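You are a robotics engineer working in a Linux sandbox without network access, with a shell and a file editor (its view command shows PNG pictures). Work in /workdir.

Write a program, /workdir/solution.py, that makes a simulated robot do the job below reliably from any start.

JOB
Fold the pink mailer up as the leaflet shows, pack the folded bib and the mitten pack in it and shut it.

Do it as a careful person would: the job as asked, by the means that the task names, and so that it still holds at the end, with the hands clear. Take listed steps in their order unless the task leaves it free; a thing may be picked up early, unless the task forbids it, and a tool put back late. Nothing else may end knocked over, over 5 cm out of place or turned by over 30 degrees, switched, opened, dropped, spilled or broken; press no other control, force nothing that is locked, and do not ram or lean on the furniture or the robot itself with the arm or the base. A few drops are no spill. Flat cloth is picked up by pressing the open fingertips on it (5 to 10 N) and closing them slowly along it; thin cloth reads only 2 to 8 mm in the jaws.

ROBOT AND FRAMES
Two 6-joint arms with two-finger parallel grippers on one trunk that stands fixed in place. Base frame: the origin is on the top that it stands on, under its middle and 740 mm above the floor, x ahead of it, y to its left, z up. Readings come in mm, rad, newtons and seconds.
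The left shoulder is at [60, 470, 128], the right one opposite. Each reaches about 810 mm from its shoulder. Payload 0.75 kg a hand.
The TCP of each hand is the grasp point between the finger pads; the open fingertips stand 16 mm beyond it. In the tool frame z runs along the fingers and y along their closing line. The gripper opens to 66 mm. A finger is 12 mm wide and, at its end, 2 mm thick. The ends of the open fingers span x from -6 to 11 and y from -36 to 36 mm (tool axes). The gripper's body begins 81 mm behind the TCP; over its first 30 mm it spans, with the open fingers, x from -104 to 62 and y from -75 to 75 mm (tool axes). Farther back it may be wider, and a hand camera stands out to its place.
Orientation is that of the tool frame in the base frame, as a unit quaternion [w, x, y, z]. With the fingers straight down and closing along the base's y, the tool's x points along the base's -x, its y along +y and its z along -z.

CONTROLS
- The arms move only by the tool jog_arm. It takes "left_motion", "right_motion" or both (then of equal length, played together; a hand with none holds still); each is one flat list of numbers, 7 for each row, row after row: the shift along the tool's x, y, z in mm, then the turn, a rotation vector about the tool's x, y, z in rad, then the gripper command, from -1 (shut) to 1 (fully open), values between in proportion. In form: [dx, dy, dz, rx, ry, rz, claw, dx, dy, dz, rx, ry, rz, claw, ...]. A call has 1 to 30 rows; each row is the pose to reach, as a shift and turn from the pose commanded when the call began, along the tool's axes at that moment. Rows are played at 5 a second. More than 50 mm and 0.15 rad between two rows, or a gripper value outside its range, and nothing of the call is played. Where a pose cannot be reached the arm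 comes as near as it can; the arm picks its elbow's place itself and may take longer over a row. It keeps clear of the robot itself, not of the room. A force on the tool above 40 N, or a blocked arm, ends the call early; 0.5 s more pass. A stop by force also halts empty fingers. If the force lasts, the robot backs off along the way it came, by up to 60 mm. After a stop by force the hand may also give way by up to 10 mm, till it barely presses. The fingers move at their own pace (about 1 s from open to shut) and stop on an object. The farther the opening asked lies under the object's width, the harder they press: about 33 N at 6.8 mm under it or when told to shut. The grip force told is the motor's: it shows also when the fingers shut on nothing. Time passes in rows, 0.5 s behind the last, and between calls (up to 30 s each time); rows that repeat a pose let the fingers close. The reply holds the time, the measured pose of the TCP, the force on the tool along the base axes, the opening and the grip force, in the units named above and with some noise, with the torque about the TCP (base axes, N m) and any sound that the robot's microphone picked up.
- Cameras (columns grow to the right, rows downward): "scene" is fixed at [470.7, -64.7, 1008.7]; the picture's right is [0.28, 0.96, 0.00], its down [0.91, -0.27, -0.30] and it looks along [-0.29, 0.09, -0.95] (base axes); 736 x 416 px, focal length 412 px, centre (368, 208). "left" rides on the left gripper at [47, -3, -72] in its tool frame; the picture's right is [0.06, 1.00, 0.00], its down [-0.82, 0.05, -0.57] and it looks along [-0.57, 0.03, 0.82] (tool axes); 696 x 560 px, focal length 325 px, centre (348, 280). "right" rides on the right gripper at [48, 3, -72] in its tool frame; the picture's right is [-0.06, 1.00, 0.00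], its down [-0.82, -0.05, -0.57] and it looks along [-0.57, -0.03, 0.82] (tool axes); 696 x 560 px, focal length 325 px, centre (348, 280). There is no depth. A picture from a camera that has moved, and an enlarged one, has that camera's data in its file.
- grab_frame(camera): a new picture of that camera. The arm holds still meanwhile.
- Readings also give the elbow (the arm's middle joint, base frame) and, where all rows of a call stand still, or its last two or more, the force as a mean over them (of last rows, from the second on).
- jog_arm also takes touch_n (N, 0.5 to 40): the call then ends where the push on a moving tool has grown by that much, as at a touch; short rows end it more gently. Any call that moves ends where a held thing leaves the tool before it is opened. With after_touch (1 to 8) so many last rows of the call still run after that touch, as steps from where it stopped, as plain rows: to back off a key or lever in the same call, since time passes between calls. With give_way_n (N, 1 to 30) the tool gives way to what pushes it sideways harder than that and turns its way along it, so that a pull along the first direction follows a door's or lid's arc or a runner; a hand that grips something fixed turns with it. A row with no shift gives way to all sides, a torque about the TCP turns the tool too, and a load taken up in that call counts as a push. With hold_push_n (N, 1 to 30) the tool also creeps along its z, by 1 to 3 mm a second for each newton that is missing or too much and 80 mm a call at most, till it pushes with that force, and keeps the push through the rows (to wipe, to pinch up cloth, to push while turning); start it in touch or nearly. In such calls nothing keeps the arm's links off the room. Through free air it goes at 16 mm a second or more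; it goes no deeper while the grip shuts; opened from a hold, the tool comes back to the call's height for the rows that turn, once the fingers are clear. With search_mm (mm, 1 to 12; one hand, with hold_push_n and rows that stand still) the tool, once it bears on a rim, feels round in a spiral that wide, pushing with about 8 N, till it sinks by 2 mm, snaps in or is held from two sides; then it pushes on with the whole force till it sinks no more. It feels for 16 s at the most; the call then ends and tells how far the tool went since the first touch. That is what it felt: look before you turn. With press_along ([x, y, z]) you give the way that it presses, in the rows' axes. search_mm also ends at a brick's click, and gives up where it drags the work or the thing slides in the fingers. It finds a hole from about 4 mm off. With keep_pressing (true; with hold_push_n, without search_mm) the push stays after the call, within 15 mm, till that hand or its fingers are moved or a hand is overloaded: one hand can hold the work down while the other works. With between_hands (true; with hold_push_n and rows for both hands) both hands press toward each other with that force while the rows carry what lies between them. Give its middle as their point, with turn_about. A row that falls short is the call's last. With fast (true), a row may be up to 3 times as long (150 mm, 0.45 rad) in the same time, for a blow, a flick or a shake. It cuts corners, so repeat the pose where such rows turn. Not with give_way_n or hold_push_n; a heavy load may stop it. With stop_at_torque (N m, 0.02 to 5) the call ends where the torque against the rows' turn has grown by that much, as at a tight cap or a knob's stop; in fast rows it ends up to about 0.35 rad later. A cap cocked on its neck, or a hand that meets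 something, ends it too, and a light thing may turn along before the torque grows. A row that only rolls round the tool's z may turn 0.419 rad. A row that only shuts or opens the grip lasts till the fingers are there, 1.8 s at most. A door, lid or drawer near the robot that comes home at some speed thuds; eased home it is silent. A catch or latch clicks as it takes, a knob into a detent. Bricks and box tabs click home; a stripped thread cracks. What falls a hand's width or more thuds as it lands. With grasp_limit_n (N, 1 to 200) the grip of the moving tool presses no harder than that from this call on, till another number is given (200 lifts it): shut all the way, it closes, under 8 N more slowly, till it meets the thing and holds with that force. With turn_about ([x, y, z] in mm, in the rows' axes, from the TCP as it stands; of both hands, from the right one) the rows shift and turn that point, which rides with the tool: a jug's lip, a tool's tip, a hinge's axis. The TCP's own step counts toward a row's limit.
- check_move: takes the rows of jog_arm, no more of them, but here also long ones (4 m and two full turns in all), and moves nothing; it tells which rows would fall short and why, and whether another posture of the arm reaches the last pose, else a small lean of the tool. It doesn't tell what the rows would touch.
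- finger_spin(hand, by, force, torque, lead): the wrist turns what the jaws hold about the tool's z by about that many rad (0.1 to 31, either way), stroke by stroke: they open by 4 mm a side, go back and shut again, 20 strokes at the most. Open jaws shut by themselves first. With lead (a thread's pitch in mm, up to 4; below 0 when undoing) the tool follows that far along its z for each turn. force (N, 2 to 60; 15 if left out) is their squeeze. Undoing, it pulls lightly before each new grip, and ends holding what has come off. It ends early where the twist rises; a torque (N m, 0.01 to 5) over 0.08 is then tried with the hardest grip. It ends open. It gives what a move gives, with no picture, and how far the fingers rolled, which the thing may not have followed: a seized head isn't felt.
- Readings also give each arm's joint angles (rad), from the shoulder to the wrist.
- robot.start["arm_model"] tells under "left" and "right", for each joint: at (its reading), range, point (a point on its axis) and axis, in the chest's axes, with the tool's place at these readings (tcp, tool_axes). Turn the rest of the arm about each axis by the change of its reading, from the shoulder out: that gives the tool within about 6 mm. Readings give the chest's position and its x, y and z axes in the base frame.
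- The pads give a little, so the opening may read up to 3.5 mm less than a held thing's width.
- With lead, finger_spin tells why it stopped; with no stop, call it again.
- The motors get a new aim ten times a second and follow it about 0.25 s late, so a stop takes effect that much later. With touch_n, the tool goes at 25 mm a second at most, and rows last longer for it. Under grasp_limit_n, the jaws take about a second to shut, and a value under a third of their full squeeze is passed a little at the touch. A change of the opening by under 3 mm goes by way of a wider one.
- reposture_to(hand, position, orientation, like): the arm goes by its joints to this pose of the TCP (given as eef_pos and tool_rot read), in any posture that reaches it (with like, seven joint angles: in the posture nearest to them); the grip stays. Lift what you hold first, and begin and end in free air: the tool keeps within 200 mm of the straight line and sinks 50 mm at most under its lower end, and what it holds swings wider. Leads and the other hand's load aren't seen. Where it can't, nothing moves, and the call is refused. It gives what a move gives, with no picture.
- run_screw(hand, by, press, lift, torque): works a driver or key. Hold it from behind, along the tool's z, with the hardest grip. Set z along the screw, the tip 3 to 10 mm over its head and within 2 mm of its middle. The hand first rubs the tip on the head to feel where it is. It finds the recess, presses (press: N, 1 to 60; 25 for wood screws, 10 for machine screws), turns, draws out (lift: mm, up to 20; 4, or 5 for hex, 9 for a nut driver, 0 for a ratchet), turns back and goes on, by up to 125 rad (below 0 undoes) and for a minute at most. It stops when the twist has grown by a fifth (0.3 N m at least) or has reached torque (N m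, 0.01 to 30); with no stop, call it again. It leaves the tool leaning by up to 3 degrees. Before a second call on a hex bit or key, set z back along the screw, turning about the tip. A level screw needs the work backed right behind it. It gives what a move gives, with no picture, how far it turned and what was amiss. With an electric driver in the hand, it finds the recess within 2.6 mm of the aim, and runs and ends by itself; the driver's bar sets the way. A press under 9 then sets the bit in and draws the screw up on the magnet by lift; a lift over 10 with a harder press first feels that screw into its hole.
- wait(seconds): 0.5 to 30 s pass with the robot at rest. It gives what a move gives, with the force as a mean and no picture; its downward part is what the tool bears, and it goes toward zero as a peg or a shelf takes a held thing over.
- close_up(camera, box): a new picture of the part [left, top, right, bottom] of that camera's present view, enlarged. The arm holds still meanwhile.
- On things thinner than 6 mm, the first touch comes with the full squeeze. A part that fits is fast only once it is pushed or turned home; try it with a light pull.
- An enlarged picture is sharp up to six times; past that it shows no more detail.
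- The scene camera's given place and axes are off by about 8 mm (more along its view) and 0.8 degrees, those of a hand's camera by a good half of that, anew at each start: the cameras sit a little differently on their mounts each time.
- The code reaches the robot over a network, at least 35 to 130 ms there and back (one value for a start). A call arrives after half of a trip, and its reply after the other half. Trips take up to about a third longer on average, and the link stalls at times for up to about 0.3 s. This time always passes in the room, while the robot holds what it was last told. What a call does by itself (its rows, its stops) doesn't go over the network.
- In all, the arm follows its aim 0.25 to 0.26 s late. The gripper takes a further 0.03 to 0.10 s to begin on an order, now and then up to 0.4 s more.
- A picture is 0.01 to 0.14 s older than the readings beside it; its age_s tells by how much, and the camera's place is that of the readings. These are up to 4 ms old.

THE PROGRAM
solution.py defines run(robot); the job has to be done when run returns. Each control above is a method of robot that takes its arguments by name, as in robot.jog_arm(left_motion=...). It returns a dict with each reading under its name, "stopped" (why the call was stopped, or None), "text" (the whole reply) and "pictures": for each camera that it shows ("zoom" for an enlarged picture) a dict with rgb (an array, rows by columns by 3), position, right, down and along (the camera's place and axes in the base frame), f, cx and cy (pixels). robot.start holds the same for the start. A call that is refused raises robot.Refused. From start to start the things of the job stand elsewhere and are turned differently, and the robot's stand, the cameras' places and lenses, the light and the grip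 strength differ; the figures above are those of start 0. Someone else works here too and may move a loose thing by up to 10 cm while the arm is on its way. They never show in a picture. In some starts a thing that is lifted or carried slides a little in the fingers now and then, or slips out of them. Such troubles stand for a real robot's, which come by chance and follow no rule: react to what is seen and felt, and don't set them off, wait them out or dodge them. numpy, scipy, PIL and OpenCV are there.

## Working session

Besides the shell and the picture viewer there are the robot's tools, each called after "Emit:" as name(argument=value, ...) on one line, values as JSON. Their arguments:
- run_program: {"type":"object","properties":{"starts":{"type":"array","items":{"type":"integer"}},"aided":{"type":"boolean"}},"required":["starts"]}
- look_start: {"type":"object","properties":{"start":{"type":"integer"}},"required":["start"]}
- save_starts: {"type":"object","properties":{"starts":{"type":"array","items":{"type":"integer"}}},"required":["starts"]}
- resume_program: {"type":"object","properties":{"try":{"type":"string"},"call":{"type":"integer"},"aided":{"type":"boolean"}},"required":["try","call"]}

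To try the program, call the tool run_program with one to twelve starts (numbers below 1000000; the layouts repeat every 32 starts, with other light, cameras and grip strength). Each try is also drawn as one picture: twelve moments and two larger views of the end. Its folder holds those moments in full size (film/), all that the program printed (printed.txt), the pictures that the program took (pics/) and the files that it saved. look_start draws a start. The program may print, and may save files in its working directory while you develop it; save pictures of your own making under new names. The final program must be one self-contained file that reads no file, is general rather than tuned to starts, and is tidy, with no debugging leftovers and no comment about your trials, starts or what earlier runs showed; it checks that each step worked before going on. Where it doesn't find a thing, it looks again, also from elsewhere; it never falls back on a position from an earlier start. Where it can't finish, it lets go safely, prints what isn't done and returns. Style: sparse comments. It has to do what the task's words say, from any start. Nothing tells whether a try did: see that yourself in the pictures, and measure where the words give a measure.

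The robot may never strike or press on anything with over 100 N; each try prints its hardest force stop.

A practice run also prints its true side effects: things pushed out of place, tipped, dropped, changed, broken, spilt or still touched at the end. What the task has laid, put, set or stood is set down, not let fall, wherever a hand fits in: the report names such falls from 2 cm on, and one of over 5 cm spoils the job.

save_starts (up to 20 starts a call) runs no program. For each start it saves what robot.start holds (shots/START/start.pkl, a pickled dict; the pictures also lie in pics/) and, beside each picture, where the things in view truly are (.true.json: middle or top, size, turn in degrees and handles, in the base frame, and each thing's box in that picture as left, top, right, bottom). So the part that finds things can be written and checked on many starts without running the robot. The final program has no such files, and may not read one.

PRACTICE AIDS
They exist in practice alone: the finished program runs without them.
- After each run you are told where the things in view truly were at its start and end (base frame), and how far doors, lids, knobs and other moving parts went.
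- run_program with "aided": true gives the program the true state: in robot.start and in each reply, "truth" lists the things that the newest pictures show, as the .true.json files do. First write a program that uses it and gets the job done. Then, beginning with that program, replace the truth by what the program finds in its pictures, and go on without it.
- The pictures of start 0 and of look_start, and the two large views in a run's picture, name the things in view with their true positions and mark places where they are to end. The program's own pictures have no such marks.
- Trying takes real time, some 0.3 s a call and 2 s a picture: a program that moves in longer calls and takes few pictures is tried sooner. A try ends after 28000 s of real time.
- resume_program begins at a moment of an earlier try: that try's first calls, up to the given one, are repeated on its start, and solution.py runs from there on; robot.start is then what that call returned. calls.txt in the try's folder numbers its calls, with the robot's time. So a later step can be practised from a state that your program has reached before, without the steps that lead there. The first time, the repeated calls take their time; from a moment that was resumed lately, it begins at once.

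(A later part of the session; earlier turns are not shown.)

```bash
cd /workdir; ls; ls src dev; wc -l src/*.py; cat src/a_geom.py src/b_arm.py
```

```text
__pycache__
dev
pics
runs
shots
solution.py
src
start0
dev:
b_arm_old.py
c1.py
c2.py
c3.py
c4.py
dbg.py
dry.py
e1.py
e10.py
e11.py
e12.py
e13.py
e14.py
e15.py
e16.py
e17.py
e18.py
e19.py
e2.py
e20.py
e21.py
e22.py
e23.py
e24.py
e25.py
e26.py
e27.py
e28.py
e29.py
e3.py
e30.py
e4.py
e5.py
e6.py
e7.py
e8.py
e9.py
f_fold_old.py
g1.py
g2.py
g3.py
g4.py
g5.py
geo.py
k1.py
k2.py
k3.py
k4.py
k5.py
k6.py
layouts.pkl
lib.py
lib2.py
lib3.py
mk.sh
mont.py
o2.py
o3.py
ortho.py
res_007_start2.pkl
res_007_start6.pkl
s4.pkl
vis.py

src:
a_geom.py
b_arm.py
c_vision.py
d_calib.py
e_card.py
f_fold.py
   96 src/a_geom.py
  283 src/b_arm.py
  159 src/c_vision.py
   86 src/d_calib.py
  213 src/e_card.py
  234 src/f_fold.py
 1071 total
import re
from contextlib import suppress

import cv2
import numpy as np
from scipy.optimize import least_squares
from scipy.spatial import cKDTree
from scipy.spatial.transform import Rotation

X, Y, Z = np.eye(3)
HANDS = ("left", "right")
SIDE = {"left": 1, "right": -1}


class Failed(Exception):
    pass


def vec(*v):
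    return np.array(v, float)


def unit(v):
    v = np.asarray(v, float)
    return v / np.linalg.norm(v)


def expm(w):
    return cv2.Rodrigues(np.asarray(w, float).reshape(3, 1))[0]


def logm(R):
    w = 0.5 * vec(R[2, 1] - R[1, 2], R[0, 2] - R[2, 0], R[1, 0] - R[0, 1])
    s, c = np.linalg.norm(w), (np.trace(R) - 1) / 2
    if c < -0.9:
        return Rotation.from_matrix(R).as_rotvec()
    return w * (np.arctan2(s, c) / s) if s > 1e-9 else w


def rot(axis, degrees):
    return expm(unit(axis) * np.radians(degrees))


def sind(a):
    return np.sin(np.radians(a))


def cosd(a):
    return np.cos(np.radians(a))


def pose(R=np.eye(3), p=(0, 0, 0)):
    T = np.eye(4)
    T[:3, :3], T[:3, 3] = R, p
    return T


def inv(T):
    return pose(T[:3, :3].T, -T[:3, :3].T @ T[:3, 3])


def apply(T, P):
    return np.asarray(P, float) @ T[:3, :3].T + T[:3, 3]


def twist(x):
    """Pose from a shift (mm) and a turn (degrees)."""
    return pose(expm(np.radians(x[3:6])), x[:3])


def flat(x, y, yaw):
    return pose(rot(Z, yaw), (x, y, 0))


def yaw_of(T):
    return np.degrees(np.arctan2(T[1, 0], T[0, 0]))


def frame(z, x):
    z, x = unit(z), np.asarray(x, float)
    x = unit(x - z * (x @ z))
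    return np.c_[x, np.cross(z, x), z]


def orthonormal(M):
    u, _, v = np.linalg.svd(M)
    return u @ v


def blend(A, B, t):
    R = A[:3, :3] @ expm(t * logm(A[:3, :3].T @ B[:3, :3]))
    return pose(R, A[:3, 3] + t * (B[:3, 3] - A[:3, 3]))


def apart(A, B):
    return np.linalg.norm(A[:3, 3] - B[:3, 3]), np.linalg.norm(logm(A[:3, :3].T @ B[:3, :3]))


# ---------------------------------------------------------------- arms

TIP = vec(2.5, 0, 17.0)  # middle of the fingertips in the tool frame
TURNING = [0, 1, 3, 4, 5, 6]
STIFFNESS = vec(80, 265, 227, 25, 40, 10.4) * 1000  # N mm / rad
LAG = np.radians([(0, 0.34), (0.1, 0.058), (0.105, 0.064), (0.55, 0.09), (0.5, 0.09), (0, 0.28)])
NO_PUSH = np.zeros(3)


class Arm:
    """Kinematics of one arm, with its calibration and its lag behind the command."""

    def __init__(self, hand, start):
        model, chest = start["arm_model"][hand], np.array(start["chest position"])
        self.hand, self.side = hand, SIDE[hand]
        self.zero = np.array(model["at"])[TURNING]
        self.limits = np.array(model["range"])[TURNING]
        self.points = np.array(model["point"])[TURNING] + chest
        self.axes = np.array([unit(model["axis"][i]) for i in TURNING])
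        self.home = pose(orthonormal(np.array(model["tool_axes"]).T), model["tcp"] + chest)
        self.set_errors(np.zeros(17))
        self.lag = LAG.copy()
        self.lags, self.grip = [], 1.0
        self.read(start)
        self.rebase()

    def rebase(self):
        """Estimate the command that holds the arm where it has stopped."""
        self.aim, self.heading, self.anchored = self.q, np.zeros(6), False
        self.command = self.row(self.q, NO_PUSH, self.grip)

    def set_errors(self, x):
        """Foot pose (6), joint offsets (5) and camera mount (6)."""
        foot = pose(p=self.points[0])
        self.errors = x
        self.foot = foot @ twist(x[:6]) @ inv(foot)
        self.offsets = np.radians(np.r_[0, x[6:11]])
        self.mount = twist(x[11:17])

    def chain(self, q):
        R, t, points, axes = np.eye(3), np.zeros(3), [], []
        for point, axis, angle in zip(self.points, self.axes, q - self.zero):
            points.append(R @ point + t)
            axes.append(R @ axis)
            R = R @ expm(axis * angle)
            t = points[-1] - R @ point
        return pose(R, t) @ self.home, np.array(points), np.array(axes)

    def nominal(self, q):
        return self.chain(q)[0]

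    def inverse(self, T, q):
        weight = vec(1, 1, 1, 200, 200, 200)
        for _ in range(50):
            now, points, axes = self.chain(q)
            e = np.r_[T[:3, 3] - now[:3, 3], logm(T[:3, :3] @ now[:3, :3].T)] * weight
            if np.linalg.norm(e) < 0.03:
                break
            J = np.c_[np.cross(axes, now[:3, 3] - points), axes].T * weight[:, None]
            d = np.linalg.solve(J.T @ J + 30 * np.eye(6), J.T @ e)
            q = np.clip(q + d * min(1, 0.3 / abs(d).max()), *self.limits.T)
        return q, np.linalg.norm(e)

    def tip_at(self, q):
        return self.foot @ self.nominal(q + self.offsets) @ pose(p=TIP)

    def solve(self, T, q=None):
        """Joint readings that put the fingertips truly at T, and the miss."""
        seed = (self.aim if q is None else q) + self.offsets
        q, miss = self.inverse(inv(self.foot) @ T @ pose(p=-TIP), seed)
        return q - self.offsets, miss

    def posture(self, T, then=()):
        """Joint readings for T from which the further poses can be followed, with the forearm rolled least."""
        def roomy(q, miss):
            return miss < 1 and np.minimum(q - self.limits[:, 0], self.limits[:, 1] - q).min() > 0.08

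        def leads_on(q):
            for A, B in zip((T, *then), then):
                for t in (0.25, 0.5, 0.75, 1):
                    q, miss = self.solve(blend(A, B, t), q)
                    if not roomy(q, miss):
                        return False
            return True

        found = [self.solve(T, np.r_[self.zero[:3], turn, bend, roll])
                 for turn in (0, 2, -2) for bend in (1.2, -0.9) for roll in (0, 2, -2)]
        for q in sorted((q for q, miss in found if roomy(q, miss)), key=lambda q: abs(q[3]) + (q[4] * self.aim[4] < 0) / 2):
            if leads_on(q):
                return q
        raise Failed(f"the {self.hand} hand cannot reach {np.round(T[:3, 3])}")

    def correction(self, q):
        return self.foot @ self.nominal(q + self.offsets) @ inv(self.nominal(q))

    @property
    def tip(self):
        return self.tip_at(self.q)

    @property
    def target(self):
        return self.tip_at(self.aim)

    def read(self, reply):
        w, x, y, z = reply[self.hand + "_tool_rot"]
        self.reading = pose(Rotation.from_quat([x, y, z, w]).as_matrix(), reply[self.hand + "_eef_pos"])
        self.q = self.inverse(self.reading, np.array(reply[self.hand + "_joint angles"])[TURNING])[0]
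        self.opening = reply[self.hand + "_grip_width"]
        self.force = np.array(reply[self.hand + "_wrist_force"])

    def gravity(self, q):
        T, points, axes = self.chain(q)
        masses = [(1, (points[1] + points[2]) / 2, 1.4), (2, (points[2] + points[4]) / 2, 1.0),
                  (3, points[4], 0.45), (5, T[:3, 3] - 115 * T[:3, 2], 1.0)]
        torque = np.zeros(6)
        for last, centre, mass in masses:
            lever = (centre - points[:last + 1]) * mass * 9.81e-3
            torque[:last + 1] += axes[:last + 1, 1] * lever[:, 0] - axes[:last + 1, 0] * lever[:, 1]
        return torque

    def drag(self, q):
        """What each joint's lag is made of: the weight on it, and friction that grows with that weight."""
        torque = self.gravity(q)
        return np.c_[torque, -self.heading * (1 + abs(torque) * (0, 1, 1, 0, 0, 0))]

    def learn_lag(self):
        """Fit sag and friction to the lags seen after moves through free air."""
        self.lags.append((self.drag(self.q), abs(self.heading) > 0.99, self.q - self.inverse(self.command, self.q)[0]))
        drag, moved, lag = map(np.array, zip(*self.lags[-40:]))
        for j, trust in enumerate((1.5, 6, 6, 3, 2, 2)):
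            A, b = np.r_[drag[moved[:, j], j], np.eye(2) * trust], np.r_[lag[moved[:, j], j], LAG[j] * trust]
            self.lag[j] = np.linalg.lstsq(A, b, rcond=None)[0]

    def jacobian(self, q):
        T, points, axes = self.chain(q)
        return self.foot[:3, :3] @ np.cross(axes, apply(T, TIP) - points).T

    def shortfall(self):
        """The push that would make up for how far the fingertips lag behind their aim."""
        J = self.jacobian(self.aim)
        return np.linalg.solve(J / STIFFNESS @ J.T + 0.3 * np.eye(3), (self.target - self.tip)[:3, 3])

    def row(self, q, push, grip):
        """Take q as the next aim and give the commanded pose that leads there and pushes so."""
        self.heading = np.clip(self.heading + (q - self.aim) / np.radians(0.05), -1, 1)
        self.aim, self.push, self.grip = q, push, grip
        lead = push @ self.jacobian(q) / STIFFNESS - (self.drag(q) * self.lag).sum(1)
        return self.nominal(np.clip(q + lead, *self.limits.T))


def grip_for(opening):
    return min(1.0, opening / 33 - 1)


class Step:
    """A fingertip pose to reach, the push to give there and the grip command."""

    def __init__(self, T, push=NO_PUSH, grip=None):
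        self.T, self.push, self.grip = T, np.asarray(push, float), grip


class Rig:
    """Moves both hands along true fingertip poses."""

    def __init__(self, robot):
        self.robot = robot
        self.arms = {hand: Arm(hand, robot.start) for hand in HANDS}
        self.reply, self.clicks = robot.start, 0

    def __getitem__(self, hand):
        return self.arms[hand]

    def take(self, reply):
        self.reply = reply
        self.clicks += reply["text"].count("click")
        for arm in self.arms.values():
            arm.read(reply)

    def picture(self, camera, box=None):
        if box is None:
            return self.robot.grab_frame(camera=camera)["pictures"][camera]
        return self.robot.close_up(camera=camera, box=[int(v) for v in box])["pictures"]["zoom"]

    def anchor(self, hand, q=None):
        """Go by the joints to a posture; this also makes the command known, from which rows count."""
        arm = self[hand]
        q = arm.aim if q is None else q
        T = arm.row(q, NO_PUSH, arm.grip)
        x, y, z, w = Rotation.from_matrix(T[:3, :3]).as_quat().tolist()
        self.take(self.robot.reposture_to(hand=hand, position=T[:3, 3].tolist(), orientation=[w, x, y, z],
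                                          like=np.insert(q, 2, 0).tolist()))
        arm.command, arm.anchored = T, True

    def play(self, tracks, hold=1, **options):
        """Run lists of (joints, push, grip); tells whether they ran to their end."""
        count = max(map(len, tracks.values())) + hold
        for first in range(0, count, 30):
            motions, last = {}, {}
            for hand, track in tracks.items():
                arm, rows = self[hand], []
                for i in range(first, min(count, first + 30)):
                    last[hand] = arm.row(*track[min(i, len(track) - 1)])
                    step = inv(arm.command) @ last[hand]
                    rows += [*step[:3, 3], *logm(step[:3, :3]), arm.grip]
                motions[hand + "_motion"] = [float(v) for v in rows]
            self.take(self.robot.jog_arm(**motions, **options))
            for hand in tracks:
                self[hand].command = last[hand]
            if self.reply["stopped"] or "out of reach" in self.reply["text"]:
                rest = {hand: [(arm.aim, arm.push, arm.grip)] for hand, arm in self.arms.items()}
                for arm in self.arms.values():
                    arm.rebase()
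                slip = re.search(r"row (\d+).*left the tool", self.reply["stopped"] or "")
                if slip:
                    row = max(first + int(slip[1]) - 2, 0)
                    rest.update({hand: track[min(row, len(track) - 1):] for hand, track in tracks.items()})
                    return self.play(rest, hold, **options)
                return False
        return True

    def move(self, speed=100, hold=1, options={}, **paths):
        """Straight lines through the given steps or poses, at speed mm/s."""
        tracks = {hand: [] for hand in paths}
        now = {hand: (self[hand].target, self[hand].aim, self[hand].push, self[hand].grip) for hand in paths}
        turn = min(0.1, 0.03 + speed / 1000)
        for i in range(max(map(len, paths.values()))):
            goals = {hand: path[min(i, len(path) - 1)] for hand, path in paths.items()}
            goals = {hand: goal if isinstance(goal, Step) else Step(goal) for hand, goal in goals.items()}
            count = 1
            for hand, goal in goals.items():
                shift, angle = apart(now[hand][0], goal.T)
                rise = np.linalg.norm(goal.push - now[hand][2])
                count = max(count, int(max(shift / (speed / 5), angle / turn, rise / 1.5) + 0.99))
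            for hand, goal in goals.items():
                T, q, push, grip = now[hand]
                grip = grip if goal.grip is None else goal.grip
                for t in np.arange(1, count + 1) / count:
                    q, miss = self[hand].solve(blend(T, goal.T, t), q)
                    if miss > 3:
                        raise Failed(f"the {hand} hand cannot reach {np.round(goal.T[:3, 3])}")
                    tracks[hand].append((q, push + (goal.push - push) * t, grip))
                now[hand] = goal.T, q, goal.push, grip
        return self.play(tracks, hold, **options)

    def grip(self, hand, opening, **options):
        arm = self[hand]
        self.play({hand: [(arm.aim, arm.push, grip_for(opening))]}, hold=2 + int(abs(arm.opening - opening) / 14), **options)
        return arm.opening

    def follow(self, hand, steps, speed=50, extra=NO_PUSH, most=8):
        """Step by step against a load, adding the push that proves to be missing."""
        for step in steps:
            if not self.move(speed, **{hand: [Step(step.T, step.push + extra, step.grip)]}):
                raise Failed("the card jammed")
            note(self, "follow", hand, extra)
            extra = extra + 0.8 * self[hand].shortfall()
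            extra *= min(1, most / np.linalg.norm(extra))
        return extra

    def swing(self, goals, grips={}):
        """Through free air, by the joints."""
        count = 1
        for hand, q in goals.items():
            arm = self[hand]
            if q[4] * arm.aim[4] < 0.05:
                self.anchor(hand, q + (arm.aim - q) * min(1, 0.02 / (abs(arm.aim - q).max() + 1e-6)))
                note(self, "flip", hand, np.degrees(arm.q - q))
            way = [arm.nominal(arm.aim + (q - arm.aim) * t) for t in np.linspace(0, 1, 9)]
            for A, B in zip(way, way[1:]):
                d, a = apart(A, B)
                count = max(count, int(8 * max(d / 36, a / 0.115)) + 1)
        shares = np.r_[np.arange(1, count) / count, 1 - 0.3 / count, 1]
        if not self.play({hand: [(self[hand].aim + (q - self[hand].aim) * t, NO_PUSH, grips.get(hand, self[hand].grip))
                                 for t in shares] for hand, q in goals.items()}, hold=2):
            raise Failed("an arm was stopped on its way")
        for hand in goals:
            if self[hand].anchored:
                self[hand].learn_lag()
            else:
                with suppress(self.robot.Refused):
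                    self.anchor(hand)
```

```bash
cd /workdir; cat src/e_card.py src/f_fold.py
```

```text
# ---------------------------------------------------------------- the mailer

HINGE, SKIN = 1.3, 1.2  # height of the creases' axes and half the card's thickness


def both_sides(half):
    return half + [(x, -y) for x, y in half[::-1]]


ENDS = {1: "front", -1: "back"}
BASE = both_sides([(-54, 88.3), (54, 88.3)])
WALL = both_sides([(54, 85), (117, 85)])
EAR = [(57.7, 85), (57.7, 131), (61.6, 135), (99.2, 135), (113.5, 110), (115, 85)]
OUTER = [(-55.5, 88.3), (-55.5, 151.2), (55.5, 151.2), (55.5, 88.3)]
TOP = [(-51, 151.2), (-51, 158.1), (51, 158.1), (51, 151.2)]
INNER = [(-51, 158.1), (-48.3, 219.7), (48.3, 219.7), (51, 158.1)]
LID = both_sides([(116.7, 77), (222.5, 77)])
WING = [(120, 77.2), (125, 95), (140.4, 113.8), (164.8, 131.5), (197, 131.7), (216.5, 77.2)]
FLAP = both_sides([(222.5, 73), (262, 72), (276, 63), (279.7, 52)])


def crease_x(x, angle):
    return pose(p=(x, 0, HINGE)) @ pose(rot(-Y, angle)) @ pose(p=(-x, 0, -HINGE))


def crease_y(y, angle):
    return pose(p=(0, y, HINGE)) @ pose(rot(X, angle)) @ pose(p=(0, -y, -HINGE))


def wall(angle):
    return crease_x(54, angle)


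def ear(wall_angle, angle):
    return wall(wall_angle) @ crease_y(84.9, angle)


def mirror(end, side):
    return np.diag([end, side, 1, 1.0])


def panels(angles):
    """Pose and outline of every panel in the mailer's axes, each named as its crease is."""
    lid = mirror(-1, 1) @ wall(angles["back"]) @ crease_x(116.7, angles["lid"])
    found = {"base": (np.eye(4), BASE), "lid": (lid, LID), "flap": (lid @ crease_x(222.5, angles["flap"]), FLAP)}
    for end, name in ENDS.items():
        found[name] = mirror(end, 1) @ wall(angles[name]), WALL
    for hand, side in SIDE.items():
        for end, name in ENDS.items():
            found[f"{hand} {name} ear"] = mirror(end, side) @ ear(angles[name], angles[f"{hand} {name} ear"]), EAR
        found[f"{hand} wing"] = lid @ mirror(1, side) @ crease_y(77.2, angles[f"{hand} wing"]), WING
        T = mirror(1, side)
        for name, outline in (("outer", OUTER), ("top", TOP), ("inner", INNER)):
            T = T @ crease_y(outline[0][1], angles[f"{hand} {name}"])
            found[f"{hand} {name}"] = T, outline
    return found


def inside(outline, points):
    corners = np.array(outline, "f4")
    return np.array([cv2.pointPolygonTest(corners, (float(x), float(y)), False) >= 0 for x, y in points[:, :2]])


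_T = np.linspace(0, 1, 48)[:, None]
FINGER = np.concatenate([vec(x0, y0, 0) * (1 - _T) + vec(x1, y1, -70) * _T
                         for x0, x1 in ((-5.5, -34.5), (5.5, 25.5)) for y0, y1 in ((0, 5), (2, 30))])


def fingertip(R, point, finger=NO_PUSH, opening=66):
    """Pose with the inner edge of one fingertip at a point: that of the finger lying toward a direction."""
    return pose(R, vec(*point) - R[:, 1] * np.sign(R[:, 1] @ finger) * (opening + 1.2) / 2)


def against(panel, outline, R, spot, finger=NO_PUSH, opening=0):
    """Pose in which a finger (or both, if shut) just touches a panel's underside, its tip at a spot of it."""
    under = -panel[:3, 2]
    tip = apply(panel, (*spot, HINGE - SKIN))
    side = np.sign(R[:, 1] @ finger)
    points = np.concatenate([FINGER * (1, s, 1) for s in ([side] if side else [1, -1])])
    points = apply(inv(panel) @ pose(R, tip), points)
    depth = points[inside(outline, points), 2].max(initial=HINGE - SKIN) - HINGE + SKIN
    return fingertip(R, tip + depth * under, finger, opening)


def hull(near, far, step=12):
    """Points on a tapering block between two rectangles (x0, x1, y0, y1, z)."""
    sizes = np.maximum(abs(np.diff(near))[:3], abs(np.diff(far))[:3])[::2]
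    u, v, w = np.meshgrid(*[np.linspace(0, 1, int(size / step) + 2) for size in (*sizes, near[4] - far[4])])
    u, v, w = (t[(u % 1 == 0) | (v % 1 == 0) | (w % 1 == 0)] for t in (u, v, w))
    x0, x1, y0, y1, z = np.outer(near, 1 - w) + np.outer(far, w)
    return np.c_[x0 + u * (x1 - x0), y0 + v * (y1 - y0), z]


JAW = np.r_[hull((-5.5, 5.5, 0, 2, 0), (-34.5, 25.5, 5, 30, -70)), hull((-34, 26, 5, 30, -77), (-33, 28, 0, 36, -98))]
BODY = np.concatenate([hull((*box, front), (*box, back)) for *box, front, back in (
    (-31, 26, -75, 75, -98, -128), (27, 60, -22, 22, -82, -128), (-107, -30, -30, 30, -117, -159),
    (-41, 36, -38, 38, -128, -232))])


def hand_points(T, opening):
    jaw = JAW + (0, opening / 2, 0)
    return apply(T, np.r_[jaw, jaw * (1, -1, 1), BODY])


def park(job, *hands):
    for hand in hands:
        travel(job, hand, job.rig[hand].tip_at(parked(job.rig[hand])), 66)


def card_points(job):
    clouds = []
    for T, outline in panels(job.angles).values():
        (x0, y0), (x1, y1) = np.min(outline, 0), np.max(outline, 0)
        points = hull((x0, x1, y0, y1, HINGE), (x0, x1, y0, y1, HINGE), 7)
        clouds.append(apply(job.base @ T, points[inside(outline, points)]))
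    return np.concatenate(clouds)


def travel(job, hand, T, opening, then=()):
    """Take a hand to a pose through free air, round the card, the robot's post and the other hand."""
    arm, other = job.rig[hand], job.rig[HANDS[hand == "left"]]
    obstacles = cKDTree(np.r_[card_points(job), hand_points(other.tip, other.opening)])

    def clearance(q):
        P = np.concatenate([hand_points(arm.tip_at(q), w) for w in {round(arm.opening), opening}])
        radius = np.hypot(P[:, 0], P[:, 1])
        post = np.minimum(radius - 22, np.maximum(radius - 50, P[:, 2] - 105))
        return min(obstacles.query(P, distance_upper_bound=25)[0].min(), post.min(), P[:, 2].min() - 2, 22)

    def along(a, b):
        count = int(abs(b - a) @ (0.5, 0.5, 0.5, 0.2, 0.25, 0.1) * 60) + 2
        return min(clearance(a + (b - a) * t) for t in np.linspace(0, 1, count))

    def aside(q, out, up):
        q, miss = arm.solve(pose(p=(0, out * arm.side, up)) @ arm.tip_at(q), q)
        return [q] if miss < 1 else []

    start, goal = arm.aim, arm.posture(T, then)
    enough, best = min(clearance(start), clearance(goal), 16) - 2, (-np.inf, None)
    detours = [[]] + [[q for end, use in ((start, first), (goal, last)) if use for q in aside(end, *shift)]
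                      for shift in ((0, 50), (60, 50), (0, 120), (90, 110), (160, 170), (0, 220))
                      for first, last in ((1, 0), (0, 1), (1, 1))]
    for detour in detours:
        way = [start, *detour, goal]
        best = max(best, (min(map(along, way, way[1:])), way), key=lambda option: option[0])
        if best[0] >= enough:
            break
    if best[0] < max(enough, 8): note(job.rig, "TIGHT", hand, np.r_[best[0], enough, np.degrees(start), np.degrees(goal)])
    for q in best[1][1:]:
        job.rig.swing({hand: q}, {hand: grip_for(opening)})


CLAMP, CLAMP_PUSH = pose(leaning(90, 25), (54, -30, 32)), -7 * Z


class Corner:
    """The mailer's axes mirrored so that the chosen end lies at +x and the chosen hand's side at +y."""

    def __init__(self, job, hand, end=1):
        self.job, self.rig, self.hand, self.end = job, job.rig, hand, end
        self.other = HANDS[hand == "left"]
        self.mirror, self.flip = mirror(end, SIDE[hand]), mirror(1, end * SIDE[hand])

    def world(self, T):
        return self.job.base @ self.mirror @ T @ self.flip

    def local(self, T):
        return self.mirror @ inv(self.job.base) @ T @ self.flip

    def step(self, T, push=NO_PUSH, opening=None, base=None):
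        axes = (self.job.base if base is None else base) @ self.mirror
        return Step(axes @ T @ self.flip, axes[:3, :3] @ push, None if opening is None else grip_for(opening))

    def axis(self, direction):
        return (self.job.base @ self.mirror)[:3, :3] @ direction

    def both(self, speed, paths, hold=1):
        if not self.rig.move(speed, hold, **paths):
            raise Failed("a hand met something")

    def move(self, speed, *steps, hand=None, hold=1):
        self.both(speed, {hand or self.hand: [s if isinstance(s, Step) else self.step(s) for s in steps]}, hold)

    def go(self, T, opening, then=(), hand=None):
        then = [step.T if isinstance(step, Step) else self.world(step) for step in then]
        travel(self.job, hand or self.hand, self.world(T), opening, then)

    def hold(self, R, x, y, force=16, height=25):
        """The other hand presses the card onto the table."""
        T = pose(R, (x, y, 3.5))
        self.go(T @ pose(p=(0, 0, -height)), 0, [T], hand=self.other)
        self.move(110, T @ pose(p=(0, 0, -14)), hand=self.other)
        self.move(40, T, self.step(T, -force * Z), hand=self.other)

    def let_go(self, height=25):
        T = self.local(self.rig[self.other].target)
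        self.move(110, T, T @ pose(p=(0, 0, -height)), hand=self.other)

    def clamp(self, stand):
        """The other hand grips the front wall, draws the mailer to a place and presses it onto the table."""
        self.go(CLAMP @ pose(p=(0, 0, -60)), 44, [CLAMP], hand=self.other)
        self.move(80, CLAMP, hand=self.other)
        self.rig.grip(self.other, 0)
        note(self.rig, "clamped", self.other)
        self.job.base, self.job.angles["front"] = stand, 90
        self.move(60, CLAMP, self.step(CLAMP, CLAMP_PUSH), hand=self.other)

    def unclamp(self):
        self.move(60, CLAMP, hand=self.other)
        self.rig.grip(self.other, 40)
        self.move(110, CLAMP @ pose(p=(0, 0, -60)), hand=self.other)


# ---------------------------------------------------------------- folding

WALL_SPRING, EAR_SPRING = 2.5, 0.85  # N mm per degree, folded slowly


def slide(job, goal, spots, force=7):
    """Both hands press on the mailer's floor and take it to a new place on the table."""
    rig, start = job.rig, job.base
    touch = {hand: pose(leaning(-100, 16, 90), (*spot, 3.5)) for hand, spot in spots.items()}
    corners = [Corner(job, hand) for hand in HANDS]
    for c in corners:
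        c.go(pose(p=(0, 0, 22)) @ touch[c.hand], 0)
    rig.move(40, **{c.hand: [c.step(touch[c.hand]), c.step(touch[c.hand], -force * Z)] for c in corners})
    seats = {c.hand: inv(start) @ c.world(touch[c.hand]) for c in corners}
    ways = [blend(start, goal, t) for t in np.linspace(0, 1, 9)]
    paths = {hand: [Step(B @ seat, force * (0.4 * unit((B @ seat - A @ seat)[:3, 3]) - Z)) for A, B in zip(ways, ways[1:])]
             for hand, seat in seats.items()}
    before = [rig[hand].tip[:3, 3] for hand in HANDS]
    if not rig.move(45, **{hand: path + [Step(path[-1].T, -force * Z)] for hand, path in paths.items()}):
        raise Failed("the mailer would not slide")
    after = [rig[hand].tip[:3, 3] for hand in HANDS]
    for hand in HANDS: note(rig, "slid", hand)
    turn = np.degrees(np.angle(complex(*(after[0] - after[1])[:2]) / complex(*(before[0] - before[1])[:2])))
    job.base = flat(*np.mean(after, 0)[:2], turn) @ flat(*-np.mean(before, 0)[:2], 0) @ start
    rig.move(60, **{hand: [rig[hand].tip, pose(p=(0, 0, 25)) @ rig[hand].tip] for hand in HANDS})


def pry(c, x, edge, length, lift):
    """Lift a flat flap by pushing on its edge toward its crease and carrying that edge upward."""
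    arm, holder = c.rig[c.hand], c.rig[c.other]

    def at(y, z):
        return fingertip(leaning(-90, 20, 90), (x, y, z), -Z)

    def braced(step, force):
        return {c.hand: [step], c.other: [Step(held.T, held.push + force * c.axis(Y))]}

    held = Step(holder.target, holder.push)
    c.go(at(edge + 12, 25), 66)
    c.move(40, at(edge + 8, 7), c.step(at(edge + 6, 1.5), -3 * Z), c.step(at(edge + 2, 1.5), vec(0, -3, -4)))
    c.both(15, braced(c.step(at(edge, 1.5), vec(0, -12, -4)), 3))
    note(c.rig, "pry", c.hand)
    c.both(15, braced(c.step(at(edge - 1, 1), -13 * Y), 5))
    start = c.local(arm.tip)[:3, 3] - at(0, 0)[:3, 3]
    note(c.rig, "pry", c.hand, start)

    def arc(a):
        out = vec(0, cosd(a), sind(a))
        return c.step(at(*(start + length * (out - Y))[1:]), -13 * out)

    c.move(15, arc(0), arc(6), hold=0)
    note(c.rig, "lift", c.hand)
    c.move(35, *[arc(a) for a in np.linspace(6, lift, 6)])
    note(c.rig, "pried", c.hand)
    c.job.robot.wait(seconds=1.5)
    end = c.local(arm.target)
    c.both(50, braced(c.step(end), 0))
    c.move(70, pose(p=(0, 10, 5)) @ end, pose(p=(0, edge + 12 - start[1] + length * (1 - cosd(lift)), 5)) @ end)


def ear_grip(angle, bend=None, skew=23, spot=(87, 104)):
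    """Fingers on an ear from its free end; it bends as its wall turns, which keeps the hand off the table."""
    bend = np.interp(angle, (0, 45, 90, 120, 150), (45, 35, 5, -12, -28)) if bend is None else bend
    return ear(angle, bend) @ pose(frame((-sind(skew), -cosd(skew), 0), -X), (*spot, HINGE))


def turning(c, base, angle):
    return c.step(ear_grip(angle), -np.interp(angle, (0, 90, 150), (2, 3, 9)) * Z, base=base)


def pinch_ear(c, then):
    """Slide a finger along the table under the pried-up ear, and shut."""
    def at(y, z):
        return fingertip(ear_grip(0, skew=0)[:3, :3], (80, y, z), -Z, 36)

    c.go(at(152, 22), 36, [ear_grip(0), *then])
    c.move(50, at(146, 6), c.step(at(145, 2.5), -Z))
    c.move(35, c.step(at(118, 2.5), -Z), ear_grip(0))
    note(c.rig, "under", c.hand)
    c.rig.grip(c.hand, 0)
    note(c.rig, "pinched", c.hand)


def roll_wall(c, stand, finish, top=148):
    """With an ear in the fingers: draw the mailer to a place, overfold the wall and set it upright."""
    job, start = c.job, c.job.base
    c.move(60, *[turning(c, blend(start, stand, t), 0) for t in (0.25, 0.5, 0.75, 1)])
    job.base = stand
    note(c.rig, "drawn", c.hand)
    for a in np.linspace(30, top, 5):
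        c.move(60, *[turning(c, stand, b) for b in (a - 20, a - 10, a)])
        note(c.rig, f"rolled{a}", c.hand)
    job.robot.wait(seconds=4)
    c.move(60, *[turning(c, stand, a) for a in np.linspace(top, 84, 7)])
    note(c.rig, "upright", c.hand)
    c.move(70, *[turning(c, blend(stand, finish, t), 84) for t in np.linspace(0, 1, 6)])
    job.base = finish
    note(c.rig, "drawn", c.hand)
    c.move(40, ear_grip(84))
    c.rig.grip(c.hand, 30)
    c.move(80, ear_grip(84) @ pose(p=(0, 0, -60)))
    job.angles[ENDS[c.end]] = 84


def fold_ear(c):
    """One finger sweeps an ear round its crease, then both squeeze it against its wall."""
    panel, R = wall(c.job.angles[ENDS[c.end]]), frame((-sind(27), -cosd(27), 0), -X)

    def at(y, depth):
        return fingertip(wall(90)[:3, :3] @ R, (apply(panel, (79, y, depth))[0], y, 26), -X)

    def straddle(opening):
        return wall(max(87, c.job.angles[ENDS[c.end]])) @ pose(R, (84, 64, opening / 2 + 0.5))

    # Pushed low and far out, or else the wall gives way and jams the ear on the table.
    sweep = [c.step(at(86.5 + 41 * cosd(a), 41 * sind(a) - 1), -vec(cosd(a), sind(a), 0) * a / 40) for a in range(15, 121, 15)]
    c.go(at(123, -24) @ pose(p=(0, 0, -32)), 66, [at(123, -24), straddle(11)])
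    c.move(70, at(123, -24), at(125, -4))
    c.move(35, *sweep)
    c.move(50, straddle(11))
    c.rig.grip(c.hand, 11)
    c.job.robot.wait(seconds=4)
    note(c.rig, "squeezed", c.hand)
    c.rig.grip(c.hand, 42)
    c.move(50, straddle(44), straddle(44) @ pose(p=(0, 0, -35)))
    c.move(90, straddle(44) @ pose(p=(0, 0, -85)))
    c.job.angles[f"{c.hand} {ENDS[c.end]} ear"] = 90


def raise_side(c):
    """The holding hand lifts the mailer so that a finger gets under the side wall and can crease it."""
    def at(y, z, lean):
        return fingertip(leaning(-90, lean, 90), (20, y, z), -Z)

    def arc(a):
        return c.step(at(89.5 + 108 * cosd(a), HINGE + 108 * sind(a), np.interp(a, (25, 90), (58, 25))), vec(0, -sind(a), cosd(a)))

    lifted = crease_y(-220, 4) @ crease_x(54, -4) @ CLAMP
    c.go(at(245, 25, 58), 66, [at(200, 8, 58), arc(45), arc(90)])
    c.both(60, {c.hand: [c.step(at(236, 8, 58))], c.other: [c.step(lifted)]})
    note(c.rig, "lifted", c.other)
    c.move(60, at(199, 8, 58))
    c.both(50, {c.hand: [arc(12), arc(20)], c.other: [c.step(CLAMP), c.step(CLAMP, CLAMP_PUSH)]})
    note(c.rig, "under", c.hand)
    c.move(70, *map(arc, range(30, 91, 10)), hold=12)
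    note(c.rig, "raised", c.hand)
    c.move(100, *[Step(arc(a).T) for a in (75, 60, 45, 34)], at(250, 50, 45))
    c.job.angles[c.hand + " outer"] = 50
    note(c.rig, "off", c.hand)


def roll_side(c):
    """One finger rolls the inner wall over the ears while the other backs the outer wall."""
    def at(y, z, lean, opening=66, push=(0, 0)):
        return c.step(fingertip(leaning(-90, lean, 90), (10, y, z), -Y, opening), vec(0, *push), opening)

    rise = [at(90 + 108 * cosd(a), HINGE + 108 * sind(a), 32, push=(-a / 90, 0)) for a in (34, 48, 62, 76, 90)]
    over = [at(88 - 46 * sind(a), 65 + 46 * cosd(a), 32, push=(-2 * cosd(a), -2 * sind(a))) for a in range(15, 91, 15)]
    hook = [at(43, 53, 28, 60, (0, -2)), at(49, 42, 23, 49, (0, -2))]
    # The tabs ride up on the floor before they reach their slots.
    home = [at(56, 32, 17, 40, (0, -1)), at(64, 27, 12, 29), at(71, 28, 7, 20), at(77, 30, 3, 13), at(80, 31, 0, 9)]
    c.go(c.local(at(205, 62, 32).T), 66, rise + over + hook + home)
    c.move(80, *rise)
    c.move(45, *over, hold=5); note(c.rig, "over", c.hand)
    c.move(35, *hook, *home, hold=3); note(c.rig, "home", c.hand)
    c.rig.grip(c.hand, 0, grasp_limit_n=15)
    c.move(60, at(85, 30, 0, 0, (0, -16)), hold=5); note(c.rig, "pressed", c.hand)
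    c.move(60, at(85, 30, 0, 0))
    c.rig.grip(c.hand, 30, grasp_limit_n=200)
    c.move(90, at(70, 95, 0, 30))
    for part in ("outer", "top", "inner"):
        c.job.angles[f"{c.hand} {part}"] = 90


def seat_side(c):
    """Press on the rolled wall's top till its tabs click into the floor."""
    top, clicks = pose(leaning(-90, 0, 180), (10, 83, 67)), c.rig.clicks
    c.go(pose(p=(0, 0, 30)) @ top, 30, [top])
    c.move(50, top)
    for force in (8, 14, 20, 26):
        c.move(60, c.step(top, -force * Z), hold=6); note(c.rig, "pressed", c.hand)
        if c.rig.clicks >= clicks + 2 and force > 15:
            break
    c.move(90, top, pose(p=(0, 0, 40)) @ top)
    return c.rig.clicks > clicks


def lid_of(c):
    return wall(c.job.angles["back"]) @ crease_x(116.7, c.job.angles["lid"])


def crease_flap(c, top=104):
    """Pinch the tuck flap by its side and turn it about its crease."""
    def at(angle):
        return lid_of(c) @ crease_x(222.5, angle) @ pose(frame(-Y, -X), (258, 48, HINGE))

    start, rest = c.job.angles["flap"], 0.6 * (top - 10)
    c.go(at(start) @ pose(p=(0, 0, -50)), 50, [at(start), at(top / 2), at(top)])
    c.move(90, at(start))
    c.rig.grip(c.hand, 0); note(c.rig, "pinched", c.hand)
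    c.move(70, *map(at, np.linspace(start, top, 8)), hold=15); note(c.rig, "turned", c.hand)
    c.move(70, *map(at, np.linspace(top, rest, 4)))
    c.rig.grip(c.hand, 30)
    c.move(100, at(rest) @ pose(p=(0, 0, -95)))
    c.job.angles["flap"] = rest


def fold_wing(c):
    """One finger sweeps a wing round its crease, then both squeeze it against the lid."""
    lid, R = lid_of(c), frame((-sind(15), -cosd(15), 0), -X)

    def at(y, depth, push=NO_PUSH):
        return c.step(lid @ fingertip(R, (168, y, depth), Z), lid[:3, :3] @ push)

    def straddle(opening):
        return lid @ pose(R, (168, 56, opening / 2 + 0.5))

    # The lid gives way at first, and comes back as the push turns.
    sweep = [at(121, 12, 1.5 * Z), at(119, 32, 2.5 * Z), at(110, 44, vec(0, -1.5, 2)), at(96, 48, vec(0, -2, 1)),
             at(80, 46, vec(0, -2.5, 0)), at(66, 41, vec(0, -2.5, -1)), at(56, 35, vec(0, -2, -1.5))]
    c.go(c.local(at(121, -22).T) @ pose(p=(0, 0, -35)), 66, [at(121, -22), straddle(11)])
    c.move(70, at(121, -22), at(121, -4))
    for step in sweep:
        c.move(35, step); note(c.rig, "sweep", c.hand)
    c.move(50, straddle(11))
    c.rig.grip(c.hand, 11)
    c.job.robot.wait(seconds=4)
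    note(c.rig, "squeezed", c.hand)
    c.rig.grip(c.hand, 42)
    c.move(50, straddle(44), straddle(44) @ pose(p=(0, 0, -35)))
    c.move(90, straddle(44) @ pose(p=(0, 0, -85)))
    c.job.angles[c.hand + " wing"] = 92
```

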